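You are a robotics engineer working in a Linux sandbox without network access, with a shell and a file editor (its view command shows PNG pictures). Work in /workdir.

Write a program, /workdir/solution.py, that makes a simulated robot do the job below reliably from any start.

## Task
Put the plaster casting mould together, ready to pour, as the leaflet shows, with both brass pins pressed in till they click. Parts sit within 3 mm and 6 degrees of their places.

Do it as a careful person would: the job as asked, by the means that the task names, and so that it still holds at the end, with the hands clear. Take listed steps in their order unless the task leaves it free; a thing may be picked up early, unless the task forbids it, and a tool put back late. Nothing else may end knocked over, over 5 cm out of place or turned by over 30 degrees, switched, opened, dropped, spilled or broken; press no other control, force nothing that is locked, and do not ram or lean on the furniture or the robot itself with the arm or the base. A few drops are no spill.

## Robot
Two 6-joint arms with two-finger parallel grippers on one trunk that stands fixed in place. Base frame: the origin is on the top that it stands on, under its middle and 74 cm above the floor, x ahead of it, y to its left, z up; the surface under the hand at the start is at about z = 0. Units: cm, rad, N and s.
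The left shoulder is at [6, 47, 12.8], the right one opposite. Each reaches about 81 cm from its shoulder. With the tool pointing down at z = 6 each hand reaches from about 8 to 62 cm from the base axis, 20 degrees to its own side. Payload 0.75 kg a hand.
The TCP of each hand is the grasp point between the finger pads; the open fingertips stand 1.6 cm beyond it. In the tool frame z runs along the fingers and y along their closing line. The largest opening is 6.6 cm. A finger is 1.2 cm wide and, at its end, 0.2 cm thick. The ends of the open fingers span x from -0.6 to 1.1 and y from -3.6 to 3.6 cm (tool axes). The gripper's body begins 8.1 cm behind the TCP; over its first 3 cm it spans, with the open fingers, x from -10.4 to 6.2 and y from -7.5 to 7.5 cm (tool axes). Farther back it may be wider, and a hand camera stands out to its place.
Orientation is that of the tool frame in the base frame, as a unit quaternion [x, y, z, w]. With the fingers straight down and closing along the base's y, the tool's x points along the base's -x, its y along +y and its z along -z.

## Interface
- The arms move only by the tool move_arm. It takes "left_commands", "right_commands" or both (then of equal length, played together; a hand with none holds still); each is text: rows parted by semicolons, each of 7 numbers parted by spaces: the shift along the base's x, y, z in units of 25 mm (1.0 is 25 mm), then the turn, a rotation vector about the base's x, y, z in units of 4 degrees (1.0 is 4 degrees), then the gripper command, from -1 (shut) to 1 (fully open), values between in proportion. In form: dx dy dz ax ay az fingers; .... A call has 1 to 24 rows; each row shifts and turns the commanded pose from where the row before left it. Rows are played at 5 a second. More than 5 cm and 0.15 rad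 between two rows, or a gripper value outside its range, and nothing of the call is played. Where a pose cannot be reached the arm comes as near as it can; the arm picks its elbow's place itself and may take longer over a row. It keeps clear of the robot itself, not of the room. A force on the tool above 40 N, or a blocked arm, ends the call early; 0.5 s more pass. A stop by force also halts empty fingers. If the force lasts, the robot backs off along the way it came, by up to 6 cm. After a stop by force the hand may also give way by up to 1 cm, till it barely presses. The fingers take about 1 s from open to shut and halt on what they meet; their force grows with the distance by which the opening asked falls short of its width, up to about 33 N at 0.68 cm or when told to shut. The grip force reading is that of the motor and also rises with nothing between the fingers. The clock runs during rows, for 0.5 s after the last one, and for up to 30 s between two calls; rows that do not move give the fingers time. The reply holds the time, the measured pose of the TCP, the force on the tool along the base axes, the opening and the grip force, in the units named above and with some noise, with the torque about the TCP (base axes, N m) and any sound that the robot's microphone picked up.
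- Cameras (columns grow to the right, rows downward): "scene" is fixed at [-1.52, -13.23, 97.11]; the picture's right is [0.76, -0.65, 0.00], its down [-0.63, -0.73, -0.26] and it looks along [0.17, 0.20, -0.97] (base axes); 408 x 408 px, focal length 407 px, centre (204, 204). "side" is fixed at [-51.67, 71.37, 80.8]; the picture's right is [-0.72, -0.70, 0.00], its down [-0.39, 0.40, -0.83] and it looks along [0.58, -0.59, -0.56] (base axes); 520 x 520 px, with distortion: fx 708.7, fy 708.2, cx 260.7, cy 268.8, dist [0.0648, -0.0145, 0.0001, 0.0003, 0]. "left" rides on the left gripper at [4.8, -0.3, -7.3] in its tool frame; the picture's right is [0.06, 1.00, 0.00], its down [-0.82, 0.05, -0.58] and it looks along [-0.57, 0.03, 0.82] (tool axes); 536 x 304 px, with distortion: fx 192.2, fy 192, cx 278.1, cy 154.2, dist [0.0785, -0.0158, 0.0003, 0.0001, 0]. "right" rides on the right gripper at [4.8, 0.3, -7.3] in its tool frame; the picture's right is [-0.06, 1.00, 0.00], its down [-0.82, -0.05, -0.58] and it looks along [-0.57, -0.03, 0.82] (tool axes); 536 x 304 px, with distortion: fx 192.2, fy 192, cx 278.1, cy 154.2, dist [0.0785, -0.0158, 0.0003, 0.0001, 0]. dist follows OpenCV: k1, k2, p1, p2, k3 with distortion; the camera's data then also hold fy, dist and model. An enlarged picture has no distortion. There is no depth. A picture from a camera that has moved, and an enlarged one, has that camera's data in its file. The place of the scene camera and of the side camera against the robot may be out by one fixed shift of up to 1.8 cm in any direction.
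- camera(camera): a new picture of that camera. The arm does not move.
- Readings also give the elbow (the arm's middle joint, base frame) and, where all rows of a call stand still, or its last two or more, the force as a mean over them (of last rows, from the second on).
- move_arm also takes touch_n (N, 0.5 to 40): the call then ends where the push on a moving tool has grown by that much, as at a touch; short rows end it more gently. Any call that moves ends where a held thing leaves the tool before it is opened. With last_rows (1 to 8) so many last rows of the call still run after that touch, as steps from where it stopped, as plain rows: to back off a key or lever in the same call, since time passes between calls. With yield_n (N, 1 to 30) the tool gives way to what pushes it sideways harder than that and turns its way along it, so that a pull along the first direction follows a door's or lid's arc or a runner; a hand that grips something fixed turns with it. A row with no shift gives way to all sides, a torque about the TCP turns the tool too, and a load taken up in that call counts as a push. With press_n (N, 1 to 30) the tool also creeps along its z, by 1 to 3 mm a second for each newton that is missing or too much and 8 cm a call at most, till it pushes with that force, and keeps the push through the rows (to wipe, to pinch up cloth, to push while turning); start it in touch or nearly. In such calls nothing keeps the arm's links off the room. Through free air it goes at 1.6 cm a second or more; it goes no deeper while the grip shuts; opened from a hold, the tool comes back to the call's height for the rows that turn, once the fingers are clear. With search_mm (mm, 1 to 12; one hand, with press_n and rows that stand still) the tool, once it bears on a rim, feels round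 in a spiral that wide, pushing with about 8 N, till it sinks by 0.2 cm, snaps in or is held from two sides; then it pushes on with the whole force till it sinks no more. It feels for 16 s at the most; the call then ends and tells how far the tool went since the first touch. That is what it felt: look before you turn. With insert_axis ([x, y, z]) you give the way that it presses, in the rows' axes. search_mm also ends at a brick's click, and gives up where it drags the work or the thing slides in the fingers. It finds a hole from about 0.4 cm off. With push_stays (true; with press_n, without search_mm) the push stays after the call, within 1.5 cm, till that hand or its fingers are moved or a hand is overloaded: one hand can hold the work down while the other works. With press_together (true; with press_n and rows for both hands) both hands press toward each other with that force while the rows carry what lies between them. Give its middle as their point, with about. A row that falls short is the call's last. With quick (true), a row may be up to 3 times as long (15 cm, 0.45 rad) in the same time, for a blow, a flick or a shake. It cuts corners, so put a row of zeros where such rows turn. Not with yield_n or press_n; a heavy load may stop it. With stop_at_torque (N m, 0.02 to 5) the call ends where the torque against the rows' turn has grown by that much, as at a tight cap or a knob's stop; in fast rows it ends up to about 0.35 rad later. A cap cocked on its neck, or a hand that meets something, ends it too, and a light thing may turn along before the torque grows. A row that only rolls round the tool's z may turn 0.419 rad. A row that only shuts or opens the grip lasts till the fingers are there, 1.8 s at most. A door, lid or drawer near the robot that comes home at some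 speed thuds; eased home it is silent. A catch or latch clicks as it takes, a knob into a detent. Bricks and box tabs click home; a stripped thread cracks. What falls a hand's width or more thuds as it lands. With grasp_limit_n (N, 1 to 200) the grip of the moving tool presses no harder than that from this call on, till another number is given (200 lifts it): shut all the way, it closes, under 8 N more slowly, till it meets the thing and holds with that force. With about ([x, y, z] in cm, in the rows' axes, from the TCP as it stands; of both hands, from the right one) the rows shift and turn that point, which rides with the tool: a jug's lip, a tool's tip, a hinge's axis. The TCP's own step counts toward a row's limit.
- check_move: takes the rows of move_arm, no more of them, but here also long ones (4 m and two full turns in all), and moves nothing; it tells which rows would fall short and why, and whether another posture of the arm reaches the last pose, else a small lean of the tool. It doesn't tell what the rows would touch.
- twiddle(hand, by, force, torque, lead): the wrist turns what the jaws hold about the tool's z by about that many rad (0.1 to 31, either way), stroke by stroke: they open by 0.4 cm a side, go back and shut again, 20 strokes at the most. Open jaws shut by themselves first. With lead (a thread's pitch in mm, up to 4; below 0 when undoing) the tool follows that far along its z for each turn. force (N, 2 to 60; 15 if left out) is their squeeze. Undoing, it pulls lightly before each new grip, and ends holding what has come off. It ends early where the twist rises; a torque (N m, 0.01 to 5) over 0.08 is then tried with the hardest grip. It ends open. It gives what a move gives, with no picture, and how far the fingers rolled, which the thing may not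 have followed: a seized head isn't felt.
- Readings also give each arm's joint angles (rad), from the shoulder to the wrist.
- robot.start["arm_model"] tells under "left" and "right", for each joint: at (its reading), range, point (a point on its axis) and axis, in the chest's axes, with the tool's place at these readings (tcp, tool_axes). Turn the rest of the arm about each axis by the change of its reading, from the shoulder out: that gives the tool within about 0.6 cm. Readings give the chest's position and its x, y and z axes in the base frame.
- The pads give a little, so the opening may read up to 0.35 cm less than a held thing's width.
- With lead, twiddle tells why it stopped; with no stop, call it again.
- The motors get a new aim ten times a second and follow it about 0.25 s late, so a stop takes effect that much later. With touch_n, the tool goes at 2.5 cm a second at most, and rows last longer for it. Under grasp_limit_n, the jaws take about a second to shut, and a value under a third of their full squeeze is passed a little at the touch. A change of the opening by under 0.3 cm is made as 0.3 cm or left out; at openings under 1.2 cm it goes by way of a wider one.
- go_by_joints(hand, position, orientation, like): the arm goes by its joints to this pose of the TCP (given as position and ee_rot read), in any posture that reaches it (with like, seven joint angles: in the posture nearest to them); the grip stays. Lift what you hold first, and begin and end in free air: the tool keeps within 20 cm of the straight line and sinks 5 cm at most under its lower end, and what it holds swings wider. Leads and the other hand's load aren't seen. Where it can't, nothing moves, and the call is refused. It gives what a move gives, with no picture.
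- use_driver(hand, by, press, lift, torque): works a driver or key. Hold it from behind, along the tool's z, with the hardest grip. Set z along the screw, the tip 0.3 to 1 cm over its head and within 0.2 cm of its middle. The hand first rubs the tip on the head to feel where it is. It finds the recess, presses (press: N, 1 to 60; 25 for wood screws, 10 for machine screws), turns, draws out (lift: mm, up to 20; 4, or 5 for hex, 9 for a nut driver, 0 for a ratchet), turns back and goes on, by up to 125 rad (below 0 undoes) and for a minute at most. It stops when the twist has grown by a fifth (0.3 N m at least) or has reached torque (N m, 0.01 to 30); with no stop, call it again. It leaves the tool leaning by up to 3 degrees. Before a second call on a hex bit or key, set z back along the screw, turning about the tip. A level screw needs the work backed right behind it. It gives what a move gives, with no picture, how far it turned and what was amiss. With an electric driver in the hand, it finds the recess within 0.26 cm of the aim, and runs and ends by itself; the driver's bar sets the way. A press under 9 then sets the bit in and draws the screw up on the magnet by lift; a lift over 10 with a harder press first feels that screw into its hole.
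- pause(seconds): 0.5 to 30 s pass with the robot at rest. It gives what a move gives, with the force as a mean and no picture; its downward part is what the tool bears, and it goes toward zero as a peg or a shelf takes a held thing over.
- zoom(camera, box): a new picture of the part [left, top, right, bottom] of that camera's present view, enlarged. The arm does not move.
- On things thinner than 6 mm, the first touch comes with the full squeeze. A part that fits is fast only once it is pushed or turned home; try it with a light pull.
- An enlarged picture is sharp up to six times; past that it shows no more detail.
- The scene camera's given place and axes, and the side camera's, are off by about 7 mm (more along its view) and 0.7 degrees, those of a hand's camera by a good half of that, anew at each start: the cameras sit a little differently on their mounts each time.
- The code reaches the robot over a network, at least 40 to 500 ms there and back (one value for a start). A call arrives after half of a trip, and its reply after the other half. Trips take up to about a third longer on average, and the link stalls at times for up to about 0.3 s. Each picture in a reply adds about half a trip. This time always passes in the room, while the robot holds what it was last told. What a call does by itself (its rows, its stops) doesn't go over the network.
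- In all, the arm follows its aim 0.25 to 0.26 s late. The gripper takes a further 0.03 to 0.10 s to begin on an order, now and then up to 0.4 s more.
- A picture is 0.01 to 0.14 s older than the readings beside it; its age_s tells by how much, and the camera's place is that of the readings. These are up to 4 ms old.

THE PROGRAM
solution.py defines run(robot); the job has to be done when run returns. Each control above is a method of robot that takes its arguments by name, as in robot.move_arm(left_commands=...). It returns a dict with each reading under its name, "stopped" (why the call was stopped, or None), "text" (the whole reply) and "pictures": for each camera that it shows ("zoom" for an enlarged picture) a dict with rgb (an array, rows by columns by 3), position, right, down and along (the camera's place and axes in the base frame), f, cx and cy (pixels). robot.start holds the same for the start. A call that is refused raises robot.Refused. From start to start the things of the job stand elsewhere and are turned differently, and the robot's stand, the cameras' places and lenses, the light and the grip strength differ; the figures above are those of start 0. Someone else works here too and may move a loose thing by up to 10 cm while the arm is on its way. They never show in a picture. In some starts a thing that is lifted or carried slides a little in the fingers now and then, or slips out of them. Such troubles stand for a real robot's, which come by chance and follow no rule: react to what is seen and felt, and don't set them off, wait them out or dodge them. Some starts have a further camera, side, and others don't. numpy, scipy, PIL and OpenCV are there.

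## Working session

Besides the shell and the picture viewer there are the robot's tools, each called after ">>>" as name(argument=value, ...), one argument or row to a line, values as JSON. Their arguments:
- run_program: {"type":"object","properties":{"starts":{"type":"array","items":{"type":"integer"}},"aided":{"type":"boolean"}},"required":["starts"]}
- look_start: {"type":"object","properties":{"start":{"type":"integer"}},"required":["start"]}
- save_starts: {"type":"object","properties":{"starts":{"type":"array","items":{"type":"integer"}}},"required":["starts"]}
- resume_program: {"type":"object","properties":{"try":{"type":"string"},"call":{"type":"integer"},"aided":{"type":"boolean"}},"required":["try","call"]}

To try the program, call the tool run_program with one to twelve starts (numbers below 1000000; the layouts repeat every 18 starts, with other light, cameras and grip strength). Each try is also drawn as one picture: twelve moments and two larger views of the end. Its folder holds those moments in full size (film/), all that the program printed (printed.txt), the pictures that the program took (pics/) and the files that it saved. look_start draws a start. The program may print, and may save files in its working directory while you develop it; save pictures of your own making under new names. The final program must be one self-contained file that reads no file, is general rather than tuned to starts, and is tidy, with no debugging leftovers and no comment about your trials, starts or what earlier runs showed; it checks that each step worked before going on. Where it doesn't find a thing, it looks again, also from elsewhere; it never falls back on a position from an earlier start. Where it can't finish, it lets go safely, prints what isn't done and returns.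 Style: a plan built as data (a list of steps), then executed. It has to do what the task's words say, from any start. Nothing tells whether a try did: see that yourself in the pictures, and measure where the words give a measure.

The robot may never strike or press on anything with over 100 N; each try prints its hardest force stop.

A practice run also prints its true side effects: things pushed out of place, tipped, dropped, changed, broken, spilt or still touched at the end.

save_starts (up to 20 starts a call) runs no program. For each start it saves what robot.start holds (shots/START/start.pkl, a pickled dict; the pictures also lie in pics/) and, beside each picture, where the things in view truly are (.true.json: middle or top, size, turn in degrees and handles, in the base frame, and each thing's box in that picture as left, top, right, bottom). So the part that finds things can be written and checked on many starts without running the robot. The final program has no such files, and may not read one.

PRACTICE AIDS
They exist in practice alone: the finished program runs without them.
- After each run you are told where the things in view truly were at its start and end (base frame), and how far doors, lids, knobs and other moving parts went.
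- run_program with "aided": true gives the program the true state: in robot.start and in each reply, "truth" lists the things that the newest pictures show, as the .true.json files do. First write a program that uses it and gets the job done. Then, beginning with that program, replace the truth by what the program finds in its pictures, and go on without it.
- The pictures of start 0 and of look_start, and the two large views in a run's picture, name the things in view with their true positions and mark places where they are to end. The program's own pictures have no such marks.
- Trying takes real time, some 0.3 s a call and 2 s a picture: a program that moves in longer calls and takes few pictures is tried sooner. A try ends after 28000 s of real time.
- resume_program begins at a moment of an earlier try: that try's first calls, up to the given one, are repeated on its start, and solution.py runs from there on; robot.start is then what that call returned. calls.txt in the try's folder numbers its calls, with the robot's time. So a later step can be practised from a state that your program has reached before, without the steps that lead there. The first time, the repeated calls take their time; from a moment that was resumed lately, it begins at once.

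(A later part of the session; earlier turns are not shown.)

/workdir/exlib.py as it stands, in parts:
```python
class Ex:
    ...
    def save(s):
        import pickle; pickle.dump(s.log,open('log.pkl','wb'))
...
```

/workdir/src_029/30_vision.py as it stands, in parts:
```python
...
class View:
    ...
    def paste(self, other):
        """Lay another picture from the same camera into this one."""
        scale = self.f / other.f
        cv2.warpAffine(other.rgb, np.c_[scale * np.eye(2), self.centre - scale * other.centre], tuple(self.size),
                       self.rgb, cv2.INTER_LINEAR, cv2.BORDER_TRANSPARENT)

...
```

>>> run_program(
  starts=[300,301,302,303,304,305,306,307,308,309,310,311],
)

```text
start 300: the program ran to its end; ended at 1324 s after 865 calls; force stops 0; side effects: none; picture: runs/029_start300/film.png
truly, at the start (base frame, cm): mould foot middle [17.0, 2.4, 2.6], turned -13.0 degrees; mould half middle [14.4, -25.6, 6.3], turned 96.0 degrees; seam clamp middle [29.6, 19.8, 3.2], turned -125.0 degrees; mould half middle [19.4, 19.1, 6.3], turned 11.0 degrees; seam clamp middle [13.2, 34.3, 1.6], turned 122.0 degrees; plaster collar middle [27.0, -21.5, 2.8], turned -90.0 degrees; slip funnel middle [18.4, -16.5, 3.6], turned -73.0 degrees; locating pin middle [27.6, -15.0, 1.8], turned -141.0 degrees; locating pin middle [4.1, -12.4, 0.6], turned -171.0 degrees; mould leaflet middle [46.2, -12.6, 13.3], turned -92.0 degrees; blue towel middle [37.7, 44.1, 1.9], its own corners [[43.4, 52.3, 0.1], [48.4, 37.6, 0.2], [38.8, 36.6, 2.9], [26.3, 48.1, 0.1]], 25% lying open; mould ware board middle [19.0, -2.5, 1.9], turned -90.0 degrees
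truly, at the end (base frame, cm): mould foot middle [17.0, 2.3, 2.6], turned -12.0 degrees; mould half middle [13.5, 3.0, 9.1], turned 168.0 degrees; seam clamp middle [15.9, -2.7, 7.8], turned 168.0 degrees; mould half middle [20.3, 1.5, 9.1], turned -12.0 degrees; seam clamp middle [18.0, 7.3, 7.8], turned -12.0 degrees; plaster collar middle [17.0, 2.2, 15.1], turned 157.0 degrees; slip funnel middle [17.1, 2.2, 17.1], turned -105.0 degrees; locating pin middle [22.3, 1.1, 4.6], turned 50.0 degrees; locating pin middle [11.7, 3.5, 4.6], turned 16.0 degrees; teal t-shirt middle [31.8, -51.5, 3.5], its own corners (two of the hem, then the upper outer ends) [[23.8, -50.9, 0.2], [31.7, -48.9, 0.1], [33.6, -61.3, 0.1], [25.8, -44.2, 0.3]], the middle of its top edge [41.1, -56.7, 0.2], 18% lying open; blue towel middle [37.7, 44.1, 1.9], its own corners [[43.4, 52.3, 0.1], [48.4, 37.6, 0.2], [38.8, 36.6, 2.9], [26.3, 48.1, 0.1]], 25% lying open; folded teal t-shirt middle [15.5, -76.8, 3.1], turned -89.0 degrees; folded teal t-shirt middle [16.3, -76.3, 1.0], turned -91.0 degrees
Looking afresh, since the half seems to have been moved
Looking afresh, since the left arm was stopped: it fell short
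The mould is together and ready to pour.

start 301: the program ran to its end; ended at 1138 s after 618 calls; force stops 0; side effects: none; picture: runs/029_start301/film.png
truly, at the start (base frame, cm): mould foot middle [15.8, -2.3, 2.6], turned -91.0 degrees; mould half middle [14.6, -24.8, 6.3], turned -91.0 degrees; seam clamp middle [30.4, 22.8, 3.2], turned 54.0 degrees; mould half middle [16.6, 23.6, 6.3], turned 124.0 degrees; seam clamp middle [4.2, 12.0, 1.6], turned -162.0 degrees; plaster collar middle [11.1, -16.1, 2.8], turned 102.0 degrees; slip funnel middle [33.7, -10.1, 2.5], turned -98.0 degrees; locating pin middle [22.8, -14.4, 1.8], turned 67.0 degrees; locating pin middle [16.4, -17.1, 1.8], turned -128.0 degrees; mould leaflet middle [48.4, -4.3, 13.3], turned -93.0 degrees; mould ware board middle [19.8, -2.3, 1.9], turned -91.0 degrees; blue towel middle [37.7, 44.1, 1.9], its own corners [[43.4, 52.3, 0.1], [48.4, 37.6, 0.2], [38.8, 36.6, 2.9], [26.3, 48.1, 0.1]], 25% lying open; teal t-shirt middle [31.8, -51.5, 3.5], its own corners (two of the hem, then the upper outer ends) [[23.8, -50.9, 0.2], [31.7, -48.9, 0.1], [33.6, -61.3, 0.1], [25.8, -44.2, 0.3]], the middle of its top edge [41.1, -56.7, 0.2], 18% lying open
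truly, at the end (base frame, cm): mould foot middle [15.8, -2.3, 2.6], turned -91.0 degrees; mould half middle [15.7, -5.8, 9.1], turned -90.0 degrees; seam clamp middle [10.7, -2.3, 7.8], turned -89.0 degrees; mould half middle [15.9, 1.2, 9.1], turned 90.0 degrees; seam clamp middle [20.9, -2.3, 7.8], turned -90.0 degrees; plaster collar middle [15.7, -2.2, 15.1], turned 113.0 degrees; slip funnel middle [15.7, -2.2, 17.1], turned -52.0 degrees; locating pin middle [15.8, 3.1, 4.6], turned -31.0 degrees; locating pin middle [15.7, -7.7, 4.6], turned -15.0 degrees; teal t-shirt middle [31.8, -51.5, 3.5], its own corners (two of the hem, then the upper outer ends) [[23.8, -50.9, 0.2], [31.7, -48.9, 0.1], [33.6, -61.3, 0.1], [25.8, -44.2, 0.3]], the middle of its top edge [41.1, -56.7, 0.2], 18% lying open; blue towel middle [37.7, 44.1, 1.9], its own corners [[43.4, 52.3, 0.1], [48.4, 37.6, 0.2], [38.8, 36.6, 2.9], [26.3, 48.1, 0.1]], 25% lying open; folded teal t-shirt middle [15.5, -76.8, 3.1], turned -89.0 degrees; folded teal t-shirt middle [16.3, -76.3, 1.0], turned -91.0 degrees
The mould is together and ready to pour.

start 302: the program ran to its end; ended at 1579 s after 916 calls; force stops 0; side effects: none; picture: runs/029_start302/film.png
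truly, at the start (base frame, cm): mould foot middle [55.6, -8.0, 2.6], turned 90.0 degrees; mould half middle [61.6, 15.0, 6.3], turned -37.0 degrees; seam clamp middle [43.5, -38.8, 3.2], turned -117.0 degrees; mould half middle [52.9, -26.2, 6.3], turned 82.0 degrees; seam clamp middle [41.4, -29.4, 3.2], turned 47.0 degrees; plaster collar middle [43.0, 16.5, 2.8], turned -94.0 degrees; slip funnel middle [50.8, 12.3, 3.6], turned -85.0 degrees; locating pin middle [41.2, -3.8, 1.8], turned -71.0 degrees; locating pin middle [38.9, -7.1, 1.8], turned 38.0 degrees; mould leaflet middle [25.2, -0.6, 13.3], turned 90.0 degrees; mould ware board middle [51.6, -8.0, 1.9], turned 90.0 degrees; blue towel middle [32.3, -54.1, 1.9], its own corners [[26.6, -62.3, 0.1], [21.6, -47.6, 0.2], [31.2, -46.6, 2.9], [43.7, -58.1, 0.1]], 25% lying open; teal t-shirt middle [38.2, 41.5, 3.5], its own corners (two of the hem, then the upper outer ends) [[46.2, 40.9, 0.2], [38.3, 38.9, 0.1], [36.4, 51.3, 0.1], [44.2, 34.2, 0.3]], the middle of its top edge [28.9, 46.7, 0.2], 18% lying open
truly, at the end (base frame, cm): mould foot middle [55.6, -8.0, 2.6], turned 90.0 degrees; mould half middle [55.6, -11.6, 9.1], turned -90.0 degrees; seam clamp middle [50.5, -8.1, 7.8], turned 90.0 degrees; mould half middle [55.7, -4.5, 9.1], turned 90.0 degrees; seam clamp middle [60.8, -8.0, 7.8], turned 90.0 degrees; plaster collar middle [55.6, -8.1, 15.1], turned -60.0 degrees; slip funnel middle [55.6, -8.1, 17.1], turned -60.0 degrees; locating pin middle [55.7, -2.6, 4.6], turned -92.0 degrees; locating pin middle [55.6, -13.4, 4.6], turned 164.0 degrees; blue towel middle [32.3, -54.1, 1.9], its own corners [[26.6, -62.3, 0.1], [21.6, -47.6, 0.2], [31.2, -46.6, 2.9], [43.7, -58.1, 0.1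]], 25% lying open; folded teal t-shirt middle [54.5, 66.8, 3.1], turned 91.0 degrees; teal t-shirt middle [38.2, 41.5, 3.5], its own corners (two of the hem, then the upper outer ends) [[46.2, 40.9, 0.2], [38.3, 38.9, 0.1], [36.4, 51.3, 0.1], [44.2, 34.2, 0.3]], the middle of its top edge [28.9, 46.7, 0.2], 18% lying open; folded teal t-shirt middle [53.7, 66.3, 1.0], turned 89.0 degrees
Looking afresh, since the left arm was stopped: stopped in row 9 (left hand): the held thing left the tool; the commanded pose is now the measured one
Looking afresh, since the funnel seems to have been moved
Looking afresh, since the funnel seems to have been moved
Looking afresh, since the funnel seems to have been moved
Looking afresh, since the funnel seems to have been moved
Looking afresh, since the left arm was stopped: stopped in row 6 (left hand): the held thing left the tool; the commanded pose is now the measured one
Looking afresh, since the funnel cannot be put in as it is held
The mould is together and ready to pour.

start 303: the program ran to its end; ended at 1645 s after 894 calls; force stops 0; side effects: none; picture: runs/029_start303/film.png
truly, at the start (base frame, cm): mould foot middle [55.5, -8.7, 2.6], turned 87.0 degrees; mould half middle [57.6, 16.7, 6.3], turned 34.0 degrees; seam clamp middle [49.8, -26.8, 3.2], turned -97.0 degrees; mould half middle [60.2, -41.0, 6.3], turned -90.0 degrees; seam clamp middle [54.7, -31.1, 3.2], turned 58.0 degrees; plaster collar middle [62.0, 4.3, 2.8], turned -127.0 degrees; slip funnel middle [44.8, 7.1, 3.6], turned -162.0 degrees; locating pin middle [51.2, 1.7, 1.8], turned -35.0 degrees; locating pin middle [45.8, -11.5, 1.8], turned -44.0 degrees; mould leaflet middle [21.8, -11.6, 13.3], turned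 99.0 degrees; mould ware board middle [51.5, -8.5, 1.9], turned 87.0 degrees; blue towel middle [32.3, -54.1, 1.9], its own corners [[26.6, -62.3, 0.1], [21.6, -47.6, 0.2], [31.2, -46.6, 2.9], [43.7, -58.1, 0.1]], 25% lying open; teal t-shirt middle [38.2, 41.5, 3.5], its own corners (two of the hem, then the upper outer ends) [[46.2, 40.9, 0.2], [38.3, 38.9, 0.1], [36.4, 51.3, 0.1], [44.2, 34.2, 0.3]], the middle of its top edge [28.9, 46.7, 0.2], 18% lying open
truly, at the end (base frame, cm): mould foot middle [55.9, -8.5, 2.6], turned 86.0 degrees; mould half middle [55.6, -12.0, 9.1], turned -94.0 degrees; seam clamp middle [61.0, -8.9, 7.8], turned 84.0 degrees; mould half middle [56.2, -5.0, 9.1], turned 86.0 degrees; seam clamp middle [50.9, -8.2, 7.8], turned 86.0 degrees; plaster collar middle [55.9, -8.5, 15.1], turned -94.0 degrees; slip funnel middle [56.0, -8.5, 17.1], turned -37.0 degrees; locating pin middle [55.5, -13.9, 4.6], turned -139.0 degrees; locating pin middle [56.3, -3.2, 4.6], turned -172.0 degrees; blue towel middle [32.3, -54.1, 1.9], its own corners [[26.6, -62.3, 0.1], [21.6, -47.6, 0.2], [31.2, -46.6, 2.9], [43.7, -58.1, 0.1]], 25% lying open; folded teal t-shirt middle [54.5, 66.8, 3.1], turned 91.0 degrees; teal t-shirt middle [38.2, 41.5, 3.5], its own corners (two of the hem, then the upper outer ends) [[46.2, 40.9, 0.2], [38.3, 38.9, 0.1], [36.4, 51.3, 0.1], [44.2, 34.2, 0.3]], the middle of its top edge [28.9, 46.7, 0.2], 18% lying open; folded teal t-shirt middle [53.7, 66.3, 1.0], turned 89.0 degrees
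The mould is together and ready to pour.

start 304: the program ran to its end; ended at 953 s after 630 calls; force stops 0; side effects: none; picture: runs/029_start304/film.png
truly, at the start (base frame, cm): mould foot middle [15.0, -2.5, 2.6], turned -90.0 degrees; mould half middle [12.0, -26.8, 6.3], turned 15.0 degrees; seam clamp middle [11.5, 12.9, 3.2], turned 112.0 degrees; mould half middle [8.1, 26.1, 6.3], turned -57.0 degrees; seam clamp middle [22.9, 33.5, 2.0], turned 99.0 degrees; plaster collar middle [29.7, -22.5, 2.8], turned 138.0 degrees; slip funnel middle [14.8, -15.1, 3.6], turned -172.0 degrees; locating pin middle [20.2, -15.2, 1.8], turned 171.0 degrees; locating pin middle [21.0, -24.6, 1.8], turned 153.0 degrees; mould leaflet middle [47.7, -5.8, 13.3], turned -93.0 degrees; mould ware board middle [19.0, -2.5, 1.9], turned -90.0 degrees; blue towel middle [37.7, 44.1, 1.9], its own corners [[43.4, 52.3, 0.1], [48.4, 37.6, 0.2], [38.8, 36.6, 2.9], [26.3, 48.1, 0.1]], 25% lying open; teal t-shirt middle [31.8, -51.5, 3.5], its own corners (two of the hem, then the upper outer ends) [[23.8, -50.9, 0.2], [31.7, -48.9, 0.1], [33.6, -61.3, 0.1], [25.8, -44.2, 0.3]], the middle of its top edge [41.1, -56.7, 0.2], 18% lying open
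truly, at the end (base frame, cm): mould foot middle [15.0, -2.5, 2.6], turned -90.0 degrees; mould half middle [15.0, 1.1, 9.1], turned 90.0 degrees; seam clamp middle [20.0, -2.4, 7.8], turned 90.0 degrees; mould half middle [14.9, -5.9, 9.1], turned -90.0 degrees; seam clamp middle [10.0, -2.3, 7.8], turned -91.0 degrees; plaster collar middle [15.0, -2.4, 15.1], turned -146.0 degrees; slip funnel middle [15.0, -2.4, 17.1], turned 134.0 degrees; locating pin middle [15.0, -7.9, 4.6], turned -58.0 degrees; locating pin middle [15.0, 2.9, 4.6], turned -15.0 degrees; teal t-shirt middle [31.8, -51.5, 3.5], its own corners (two of the hem, then the upper outer ends) [[23.8, -50.9, 0.2], [31.7, -48.9, 0.1], [33.6, -61.3, 0.1], [25.8, -44.2, 0.3]], the middle of its top edge [41.1, -56.7, 0.2], 18% lying open; blue towel middle [37.7, 44.1, 1.9], its own corners [[43.4, 52.3, 0.1], [48.4, 37.6, 0.2], [38.8, 36.6, 2.9], [26.3, 48.1, 0.1]], 25% lying open; folded teal t-shirt middle [15.5, -76.8, 3.1], turned -89.0 degrees; folded teal t-shirt middle [16.3, -76.3, 1.0], turned -91.0 degrees
The mould is together and ready to pour.

start 305: the program ran to its end; ended at 1213 s after 703 calls; force stops 0; side effects: none; picture: runs/029_start305/film.png
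truly, at the start (base frame, cm): mould foot middle [15.0, -2.5, 2.6], turned -90.0 degrees; mould half middle [18.0, -25.6, 6.3], turned -82.0 degrees; seam clamp middle [27.9, 35.2, 1.6], turned 82.0 degrees; mould half middle [2.3, 23.5, 5.7], turned 126.0 degrees; seam clamp middle [20.1, 13.0, 3.2], turned -130.0 degrees; plaster collar middle [31.8, -24.6, 2.8], turned 105.0 degrees; slip funnel middle [33.0, -7.1, 2.5], turned 93.0 degrees; locating pin middle [32.5, -15.2, 1.6], turned 24.0 degrees; locating pin middle [20.5, -18.8, 1.8], turned -176.0 degrees; mould leaflet middle [49.4, 2.9, 13.3], turned -91.0 degrees; mould ware board middle [19.0, -2.5, 1.9], turned -90.0 degrees; blue towel middle [37.7, 44.1, 1.9], its own corners [[43.4, 52.3, 0.1], [48.4, 37.6, 0.2], [38.8, 36.6, 2.9], [26.3, 48.1, 0.1]], 25% lying open; teal t-shirt middle [31.8, -51.5, 3.5], its own corners (two of the hem, then the upper outer ends) [[23.8, -50.9, 0.2], [31.7, -48.9, 0.1], [33.6, -61.3, 0.1], [25.8, -44.2, 0.3]], the middle of its top edge [41.1, -56.7, 0.2], 18% lying open
truly, at the end (base frame, cm): mould foot middle [15.1, -2.4, 2.6], turned -90.0 degrees; mould half middle [15.1, -6.0, 9.1], turned -90.0 degrees; seam clamp middle [20.3, -2.5, 7.8], turned -90.0 degrees; mould half middle [15.2, 1.1, 9.1], turned 90.0 degrees; seam clamp middle [9.7, -2.4, 7.8], turned -90.0 degrees; plaster collar middle [15.2, -2.5, 15.1], turned -49.0 degrees; slip funnel middle [15.2, -2.5, 17.1], turned -71.0 degrees; locating pin middle [15.1, 3.0, 4.6], turned 13.0 degrees; locating pin middle [15.1, -7.8, 4.6], turned -1.0 degrees; teal t-shirt middle [31.8, -51.5, 3.5], its own corners (two of the hem, then the upper outer ends) [[23.8, -50.9, 0.2], [31.7, -48.9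, 0.1], [33.6, -61.3, 0.1], [25.8, -44.2, 0.3]], the middle of its top edge [41.1, -56.7, 0.2], 18% lying open; blue towel middle [37.7, 44.1, 1.9], its own corners [[43.4, 52.3, 0.1], [48.4, 37.6, 0.2], [38.8, 36.6, 2.9], [26.3, 48.1, 0.1]], 25% lying open; folded teal t-shirt middle [16.3, -76.3, 1.0], turned -91.0 degrees
Looking afresh, since the left arm was stopped: stopped in row 6 (left hand): the held thing left the tool; the commanded pose is now the measured one
The mould is together and ready to pour.

start 306: the program ran to its end; ended at 1051 s after 694 calls; force stops 0; side effects: none; picture: runs/029_start306/film.png
truly, at the start (base frame, cm): mould foot middle [15.0, -2.5, 2.6], turned -90.0 degrees; mould half middle [2.0, -26.5, 5.7], turned 174.0 degrees; seam clamp middle [24.5, 30.1, 3.2], turned 95.0 degrees; mould half middle [8.8, 26.5, 6.3], turned 166.0 degrees; seam clamp middle [29.7, 31.4, 3.2], turned -23.0 degrees; plaster collar middle [31.4, -20.7, 2.8], turned 38.0 degrees; slip funnel middle [33.7, -13.1, 1.8], turned 148.0 degrees; locating pin middle [20.8, -15.5, 1.8], turned 113.0 degrees; locating pin middle [25.1, -14.4, 1.8], turned -145.0 degrees; mould leaflet middle [49.2, 3.8, 13.3], turned -85.0 degrees; mould ware board middle [19.0, -2.5, 1.9], turned -90.0 degrees; blue towel middle [37.7, 44.1, 1.9], its own corners [[43.4, 52.3, 0.1], [48.4, 37.6, 0.2], [38.8, 36.6, 2.9], [26.3, 48.1, 0.1]], 25% lying open
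truly, at the end (base frame, cm): mould foot middle [15.0, -2.5, 2.6], turned -90.0 degrees; mould half middle [15.1, 1.1, 9.1], turned 90.0 degrees; seam clamp middle [10.0, -2.4, 7.8], turned -89.0 degrees; mould half middle [15.1, -5.9, 9.1], turned -90.0 degrees; seam clamp middle [20.4, -2.4, 7.8], turned 90.0 degrees; plaster collar middle [15.1, -2.3, 15.1], turned -124.0 degrees; slip funnel middle [15.2, -2.3, 17.1], turned -100.0 degrees; locating pin middle [15.0, -7.9, 4.6], turned -88.0 degrees; locating pin middle [15.0, 2.9, 4.6], turned 0.0 degrees; teal t-shirt middle [31.8, -51.5, 3.5], its own corners (two of the hem, then the upper outer ends) [[23.8, -50.9, 0.2], [31.7, -48.9, 0.1], [33.6, -61.3, 0.1], [25.8, -44.1, 0.3]], the middle of its top edge [41.1, -56.7, 0.2], 18% lying open; blue towel middle [37.7, 44.1, 1.9], its own corners [[43.4, 52.3, 0.1], [48.4, 37.6, 0.2], [38.8, 36.6, 2.9], [26.3, 48.1, 0.1]], 25% lying open
The mould is together and ready to pour.

start 307: the program ran to its end; ended at 1246 s after 706 calls; force stops 0; side effects: none; picture: runs/029_start307/film.png
truly, at the start (base frame, cm): mould foot middle [15.0, -2.5, 2.6], turned -90.0 degrees; mould half middle [3.4, -26.1, 5.8], turned -134.0 degrees; seam clamp middle [2.8, 24.1, 1.6], turned 26.0 degrees; mould half middle [5.4, 15.9, 6.3], turned -65.0 degrees; seam clamp middle [24.2, 21.6, 3.2], turned -9.0 degrees; plaster collar middle [26.1, -18.8, 2.8], turned -171.0 degrees; slip funnel middle [29.2, -26.2, 3.6], turned -174.0 degrees; locating pin middle [24.8, 3.2, 1.8], turned -95.0 degrees; locating pin middle [31.4, -18.1, 1.8], turned 111.0 degrees; mould leaflet middle [45.2, -7.2, 13.3], turned -91.0 degrees; mould ware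 board middle [19.0, -2.5, 1.9], turned -90.0 degrees; blue towel middle [37.7, 44.1, 1.9], its own corners [[43.4, 52.3, 0.1], [48.4, 37.6, 0.2], [38.8, 36.6, 2.9], [26.3, 48.1, 0.1]], 25% lying open; teal t-shirt middle [31.8, -51.5, 3.5], its own corners (two of the hem, then the upper outer ends) [[23.8, -50.9, 0.2], [31.7, -48.9, 0.1], [33.6, -61.3, 0.1], [25.8, -44.1, 0.3]], the middle of its top edge [41.1, -56.7, 0.2], 18% lying open
truly, at the end (base frame, cm): mould foot middle [15.0, -2.5, 2.6], turned -90.0 degrees; mould half middle [15.0, 1.1, 9.1], turned 90.0 degrees; seam clamp middle [20.2, -2.4, 7.8], turned 90.0 degrees; mould half middle [15.0, -5.9, 9.1], turned -90.0 degrees; seam clamp middle [9.8, -2.4, 7.8], turned -92.0 degrees; plaster collar middle [15.0, -2.5, 15.1], turned 123.0 degrees; slip funnel middle [15.2, -2.5, 17.1], turned -180.0 degrees; locating pin middle [15.0, 2.9, 4.6], turned 27.0 degrees; locating pin middle [15.0, -7.9, 4.6], turned -63.0 degrees; teal t-shirt middle [31.8, -51.5, 3.5], its own corners (two of the hem, then the upper outer ends) [[23.8, -50.9, 0.2], [31.7, -48.9, 0.1], [33.6, -61.3, 0.1], [25.8, -44.1, 0.3]], the middle of its top edge [41.1, -56.7, 0.2], 18% lying open; blue towel middle [37.7, 44.1, 1.9], its own corners [[43.4, 52.3, 0.1], [48.4, 37.6, 0.2], [38.8, 36.6, 2.9], [26.3, 48.1, 0.1]], 25% lying open; folded teal t-shirt middle [15.5, -76.8, 3.1], turned -89.0 degrees; folded teal t-shirt middle [16.4, -76.3, 1.0], turned -91.0 degrees
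The mould is together and ready to pour.

start 308: the program ran to its end; ended at 1234 s after 771 calls; force stops 0; side effects: none; picture: runs/029_start308/film.png
truly, at the start (base frame, cm): mould foot middle [15.0, -2.5, 2.6], turned -90.0 degrees; mould half middle [4.6, -23.0, 6.1], turned 37.0 degrees; seam clamp middle [28.9, 28.7, 3.2], turned -174.0 degrees; mould half middle [3.9, 21.7, 6.0], turned -87.0 degrees; seam clamp middle [20.2, 27.2, 3.2], turned -130.0 degrees; plaster collar middle [30.6, -25.8, 2.8], turned 13.0 degrees; slip funnel middle [18.5, -22.0, 3.6], turned 67.0 degrees; locating pin middle [28.7, -14.1, 1.8], turned 101.0 degrees; locating pin middle [26.1, -6.0, 1.8], turned -128.0 degrees; mould ware board middle [19.0, -2.5, 1.9], turned -90.0 degrees; mould leaflet middle [49.3, 9.6, 13.3], turned -90.0 degrees; blue towel middle [37.7, 44.1, 1.9], its own corners [[43.4, 52.3, 0.1], [48.4, 37.6, 0.2], [38.8, 36.6, 2.9], [26.3, 48.1, 0.1]], 25% lying open
truly, at the end (base frame, cm): mould foot middle [15.0, -2.5, 2.6], turned -90.0 degrees; mould half middle [15.0, 1.1, 9.1], turned 90.0 degrees; seam clamp middle [10.0, -2.4, 7.8], turned -89.0 degrees; mould half middle [15.0, -5.9, 9.1], turned -90.0 degrees; seam clamp middle [20.2, -2.4, 7.8], turned -90.0 degrees; plaster collar middle [15.0, -2.5, 15.1], turned -7.0 degrees; slip funnel middle [15.0, -2.6, 17.1], turned -23.0 degrees; locating pin middle [15.0, -7.9, 4.6], turned -47.0 degrees; locating pin middle [15.0, 2.9, 4.6], turned 74.0 degrees; teal t-shirt middle [31.8, -51.5, 3.5], its own corners (two of the hem, then the upper outer ends) [[23.8, -50.9, 0.2], [31.7, -48.9, 0.1], [33.6, -61.3, 0.1], [25.8, -44.2, 0.3]], the middle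 of its top edge [41.1, -56.7, 0.2], 18% lying open; blue towel middle [37.7, 44.1, 1.9], its own corners [[43.4, 52.3, 0.1], [48.4, 37.6, 0.2], [38.8, 36.6, 2.9], [26.3, 48.1, 0.1]], 25% lying open; folded teal t-shirt middle [15.5, -76.8, 3.1], turned -89.0 degrees; folded teal t-shirt middle [16.3, -76.3, 1.0], turned -91.0 degrees
The mould is together and ready to pour.

start 309: the program ran to its end; ended at 1119 s after 602 calls; force stops 0; side effects: none; picture: runs/029_start309/film.png
truly, at the start (base frame, cm): mould foot middle [15.0, -2.5, 2.6], turned -90.0 degrees; mould half middle [10.1, -27.1, 6.3], turned -30.0 degrees; seam clamp middle [30.0, 33.5, 2.0], turned -68.0 degrees; mould half middle [14.8, 26.3, 6.3], turned 145.0 degrees; seam clamp middle [28.2, 24.8, 3.2], turned -82.0 degrees; plaster collar middle [33.5, -3.5, 2.4], turned 82.0 degrees; slip funnel middle [29.0, -26.1, 3.6], turned -161.0 degrees; locating pin middle [13.4, -12.6, 1.8], turned 161.0 degrees; locating pin middle [16.0, -16.4, 1.8], turned 175.0 degrees; mould leaflet middle [49.6, 2.7, 13.3], turned -89.0 degrees; mould ware board middle [19.0, -2.5, 1.9], turned -90.0 degrees; blue towel middle [37.7, 44.1, 1.9], its own corners [[43.4, 52.3, 0.1], [48.4, 37.6, 0.2], [38.8, 36.6, 2.9], [26.3, 48.1, 0.1]], 25% lying open; teal t-shirt middle [31.8, -51.5, 3.5], its own corners (two of the hem, then the upper outer ends) [[23.8, -50.9, 0.2], [31.7, -48.9, 0.1], [33.6, -61.3, 0.1], [25.8, -44.1, 0.3]], the middle of its top edge [41.1, -56.7, 0.2], 18% lying open
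truly, at the end (base frame, cm): mould foot middle [15.0, -2.5, 2.6], turned -90.0 degrees; mould half middle [14.9, -5.9, 9.1], turned -90.0 degrees; seam clamp middle [20.1, -2.5, 7.8], turned 90.0 degrees; mould half middle [15.0, 1.1, 9.1], turned 90.0 degrees; seam clamp middle [9.9, -2.3, 7.8], turned 90.0 degrees; plaster collar middle [15.0, -2.5, 15.1], turned -128.0 degrees; slip funnel middle [15.1, -2.6, 17.1], turned 13.0 degrees; locating pin middle [15.0, -7.9, 4.6], turned -25.0 degrees; locating pin middle [15.0, 2.9, 4.6], turned 19.0 degrees; teal t-shirt middle [31.8, -51.5, 3.5], its own corners (two of the hem, then the upper outer ends) [[23.8, -50.9, 0.2], [31.7, -48.9, 0.1], [33.6, -61.3, 0.1], [25.8, -44.1, 0.3]], the middle of its top edge [41.1, -56.7, 0.2], 18% lying open; blue towel middle [37.7, 44.1, 1.9], its own corners [[43.4, 52.3, 0.1], [48.4, 37.6, 0.2], [38.8, 36.6, 2.9], [26.3, 48.1, 0.1]], 25% lying open
The mould is together and ready to pour.

start 310: the program ran to its end; ended at 1189 s after 679 calls; force stops 0; side effects: none; picture: runs/029_start310/film.png
truly, at the start (base frame, cm): mould foot middle [15.6, -11.3, 2.6], turned -91.0 degrees; mould half middle [14.0, -25.0, 6.3], turned -90.0 degrees; seam clamp middle [7.2, 25.9, 3.2], turned -175.0 degrees; mould half middle [17.3, 25.5, 6.3], turned 130.0 degrees; seam clamp middle [31.8, 34.2, 1.6], turned -4.0 degrees; plaster collar middle [29.7, -19.5, 2.8], turned -96.0 degrees; slip funnel middle [27.5, -11.0, 4.2], turned -90.0 degrees; locating pin middle [19.4, 3.9, 1.8], turned 138.0 degrees; locating pin middle [8.1, 0.2, 1.8], turned -167.0 degrees; mould leaflet middle [49.2, 3.4, 13.3], turned -87.0 degrees; mould ware board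 middle [19.0, -2.5, 1.9], turned -90.0 degrees; blue towel middle [37.7, 44.1, 1.9], its own corners [[43.4, 52.3, 0.1], [48.4, 37.6, 0.2], [38.8, 36.6, 2.9], [26.3, 48.1, 0.1]], 25% lying open
truly, at the end (base frame, cm): mould foot middle [15.6, -11.2, 2.6], turned -91.0 degrees; mould half middle [15.7, -7.7, 9.1], turned 89.0 degrees; seam clamp middle [10.5, -11.2, 7.8], turned -91.0 degrees; mould half middle [15.6, -14.7, 9.1], turned -91.0 degrees; seam clamp middle [20.7, -11.2, 7.8], turned 92.0 degrees; plaster collar middle [15.7, -11.1, 15.1], turned 46.0 degrees; slip funnel middle [15.6, -11.2, 17.1], turned 140.0 degrees; locating pin middle [15.7, -5.8, 4.6], turned 17.0 degrees; locating pin middle [15.5, -16.6, 4.6], turned -18.0 degrees; teal t-shirt middle [31.8, -51.5, 3.5], its own corners (two of the hem, then the upper outer ends) [[23.8, -50.9, 0.2], [31.7, -48.9, 0.1], [33.6, -61.3, 0.1], [25.8, -44.1, 0.3]], the middle of its top edge [41.1, -56.7, 0.2], 18% lying open; blue towel middle [37.7, 44.1, 1.9], its own corners [[43.4, 52.3, 0.1], [48.4, 37.6, 0.2], [38.8, 36.6, 2.9], [26.3, 48.1, 0.1]], 25% lying open; folded teal t-shirt middle [15.5, -76.8, 3.1], turned -89.0 degrees; folded teal t-shirt middle [16.4, -76.3, 1.0], turned -91.0 degrees
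Looking afresh, since the right arm was stopped: stopped in row 18 (right hand): the held thing left the tool; the commanded pose is now the measured one
The mould is together and ready to pour.

start 311: the program ran to its end; ended at 1127 s after 672 calls; force stops 0; side effects: none; picture: runs/029_start311/film.png
truly, at the start (base frame, cm): mould foot middle [16.6, -12.5, 2.6], turned 1.0 degrees; mould half middle [15.0, -24.8, 6.3], turned -90.0 degrees; seam clamp middle [22.0, 14.7, 3.2], turned 43.0 degrees; mould half middle [18.5, 26.8, 6.3], turned 120.0 degrees; seam clamp middle [9.4, 14.0, 3.2], turned 31.0 degrees; plaster collar middle [28.3, -26.9, 2.8], turned 145.0 degrees; slip funnel middle [31.9, -15.2, 3.6], turned -111.0 degrees; locating pin middle [18.2, -0.3, 1.8], turned -161.0 degrees; locating pin middle [25.2, -3.7, 1.8], turned 163.0 degrees; mould leaflet middle [48.8, -2.5, 13.3], turned -84.0 degrees; mould ware board middle [20.0, -2.3, 1.9], turned -90.0 degrees; teal t-shirt middle [31.8, -51.5, 3.5], its own corners (two of the hem, then the upper outer ends) [[23.8, -50.9, 0.2], [31.7, -48.9, 0.1], [33.6, -61.3, 0.1], [25.8, -44.1, 0.3]], the middle of its top edge [41.1, -56.7, 0.2], 18% lying open; blue towel middle [37.7, 44.1, 1.9], its own corners [[43.4, 52.3, 0.1], [48.4, 37.6, 0.2], [38.8, 36.6, 2.9], [26.3, 48.1, 0.1]], 25% lying open
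truly, at the end (base frame, cm): mould foot middle [16.6, -12.5, 2.6], turned 1.0 degrees; mould half middle [20.1, -12.5, 9.1], turned 1.0 degrees; seam clamp middle [16.5, -7.4, 7.8], turned -179.0 degrees; mould half middle [13.1, -12.5, 9.1], turned -179.0 degrees; seam clamp middle [16.7, -17.6, 7.8], turned 1.0 degrees; plaster collar middle [16.5, -12.4, 15.1], turned 36.0 degrees; slip funnel middle [16.4, -12.4, 17.1], turned 29.0 degrees; locating pin middle [22.0, -12.4, 4.6], turned 27.0 degrees; locating pin middle [11.2, -12.6, 4.6], turned 34.0 degrees; teal t-shirt middle [31.8, -51.5, 3.5], its own corners (two of the hem, then the upper outer ends) [[23.8, -50.9, 0.2], [31.7, -48.9, 0.1], [33.6, -61.3, 0.1], [25.8, -44.1, 0.3]], the middle of its top edge [41.1, -56.7, 0.2], 18% lying open; blue towel middle [37.7, 44.1, 1.9], its own corners [[43.4, 52.3, 0.1], [48.4, 37.6, 0.2], [38.8, 36.6, 2.9], [26.3, 48.1, 0.1]], 25% lying open; folded teal t-shirt middle [15.5, -76.8, 3.1], turned -89.0 degrees; folded teal t-shirt middle [16.4, -76.3, 1.0], turned -91.0 degrees
The mould is together and ready to pour.
```

```bash
cd /workdir; ls runs | tail -20; ls runs/029_start300; ls runs/029_start300/film; ls runs/029_start300/pics | head -20; ls runs/029_start300/pics | grep scene; cmp solution.py w/final029.py && echo same
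```

```text
027_start247
027_start248
027_start249
027_start250
027_start251
027_start258
027_start259
028_start244
029_start300
029_start301
029_start302
029_start303
029_start304
029_start305
029_start306
029_start307
029_start308
029_start309
029_start310
029_start311
calls.txt
film
film.png
pics
printed.txt
solution.py
00_0s.png
01_63s.png
02_101s.png
03_160s.png
04_224s.png
05_347s.png
06_478s.png
07_700s.png
08_819s.png
09_1014s.png
10_1160s.png
11_1324s.png
000_left.json
000_left.png
000_right.json
000_right.png
000_scene.json
000_scene.png
000_side.json
000_side.png
008_scene.json
008_scene.png
009_zoom.json
009_zoom.png
010_zoom.json
010_zoom.png
011_zoom.json
011_zoom.png
012_zoom.json
012_zoom.png
013_zoom.json
013_zoom.png
000_scene.json
000_scene.png
008_scene.json
008_scene.png
496_scene.json
496_scene.png
706_scene.json
706_scene.png
917_scene.json
917_scene.png
same
```

```bash
cd /workdir; cat > w/cmp029.py <<'E'
import glob,sys
from PIL import Image, ImageDraw
pre=sys.argv[1]
ds=sorted(glob.glob(f'runs/{pre}_start*'))
for part in range(0,len(ds),6):
    sub=ds[part:part+6]
    W=Image.new('RGB',(408*4,408*3),'white')
    for i,d in enumerate(sub):
        s=sorted(glob.glob(d+'/pics/*_scene.png'), key=lambda p:int(p.split('/')[-1].split('_')[0]))
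        a=Image.open(s[0]).convert('RGB').resize((408,408)); b=Image.open(s[-1]).convert('RGB').resize((408,408))
        x=(i%2)*816;y=(i//2)*408
        W.paste(a,(x,y));W.paste(b,(x+408,y))
        ImageDraw.Draw(W).text((x+4,y+4),d.split('/')[-1]+' first',fill='red')
        ImageDraw.Draw(W).text((x+412,y+4),s[-1].split('/')[-1],fill='red')
    W.save(f'w/cmp_{pre}_{part//6}.png')
E
python3 w/cmp029.py 029; python3 -c "
from PIL import Image;import glob
for p in sorted(glob.glob('runs/029_start300/film/*')): print(p,Image.open(p).size)
print(Image.open('runs/029_start300/film.png').size)"; tail -30 runs/029_start300/printed.txt
```

```text
runs/029_start300/film/00_0s.png (640, 400)
runs/029_start300/film/01_63s.png (640, 400)
runs/029_start300/film/02_101s.png (640, 400)
runs/029_start300/film/03_160s.png (640, 400)
runs/029_start300/film/04_224s.png (640, 400)
runs/029_start300/film/05_347s.png (640, 400)
runs/029_start300/film/06_478s.png (640, 400)
runs/029_start300/film/07_700s.png (640, 400)
runs/029_start300/film/08_819s.png (640, 400)
runs/029_start300/film/09_1014s.png (640, 400)
runs/029_start300/film/10_1160s.png (640, 400)
runs/029_start300/film/11_1324s.png (640, 400)
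(1280, 1000)
Looking afresh, since the half seems to have been moved
Looking afresh, since the left arm was stopped: it fell short
The mould is together and ready to pour.
```

View /workdir/runs/029_start300/film.png

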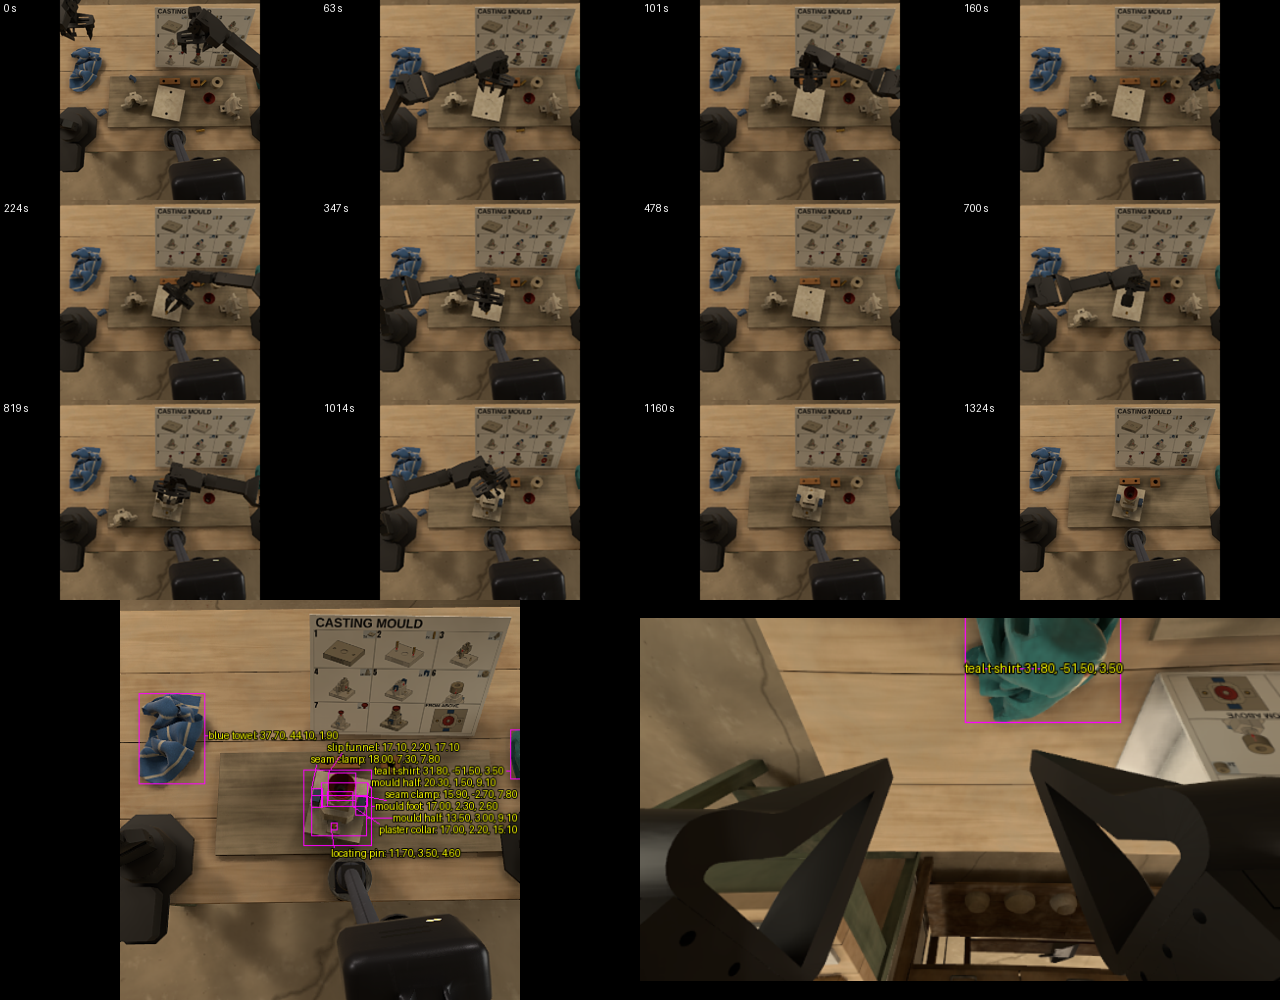

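```bash
cd /workdir; cat > w/cmp029.py <<'E'
import glob,sys
from PIL import Image, ImageDraw
pre=sys.argv[1]
ds=sorted(glob.glob(f'runs/{pre}_start*'))
for part in range(0,len(ds),6):
    sub=ds[part:part+6]
    W=Image.new('RGB',(1600,1200),'white')
    for i,d in enumerate(sub):
        s=sorted(glob.glob(d+'/film/*.png'))
        a=Image.open(s[0]).convert('RGB').crop((120,0,520,400)); b=Image.open(s[-1]).convert('RGB').crop((120,0,520,400))
        x=(i%2)*800;y=(i//2)*400
        W.paste(a,(x,y));W.paste(b,(x+400,y))
        ImageDraw.Draw(W).text((x+4,y+384),d.split('/')[-1]+' first',fill='yellow')
        ImageDraw.Draw(W).text((x+404,y+384),s[-1].split('/')[-1],fill='yellow')
    W.save(f'w/cmp_{pre}_{part//6}.png')
E
python3 w/cmp029.py 029
```

```text
(no output)
```

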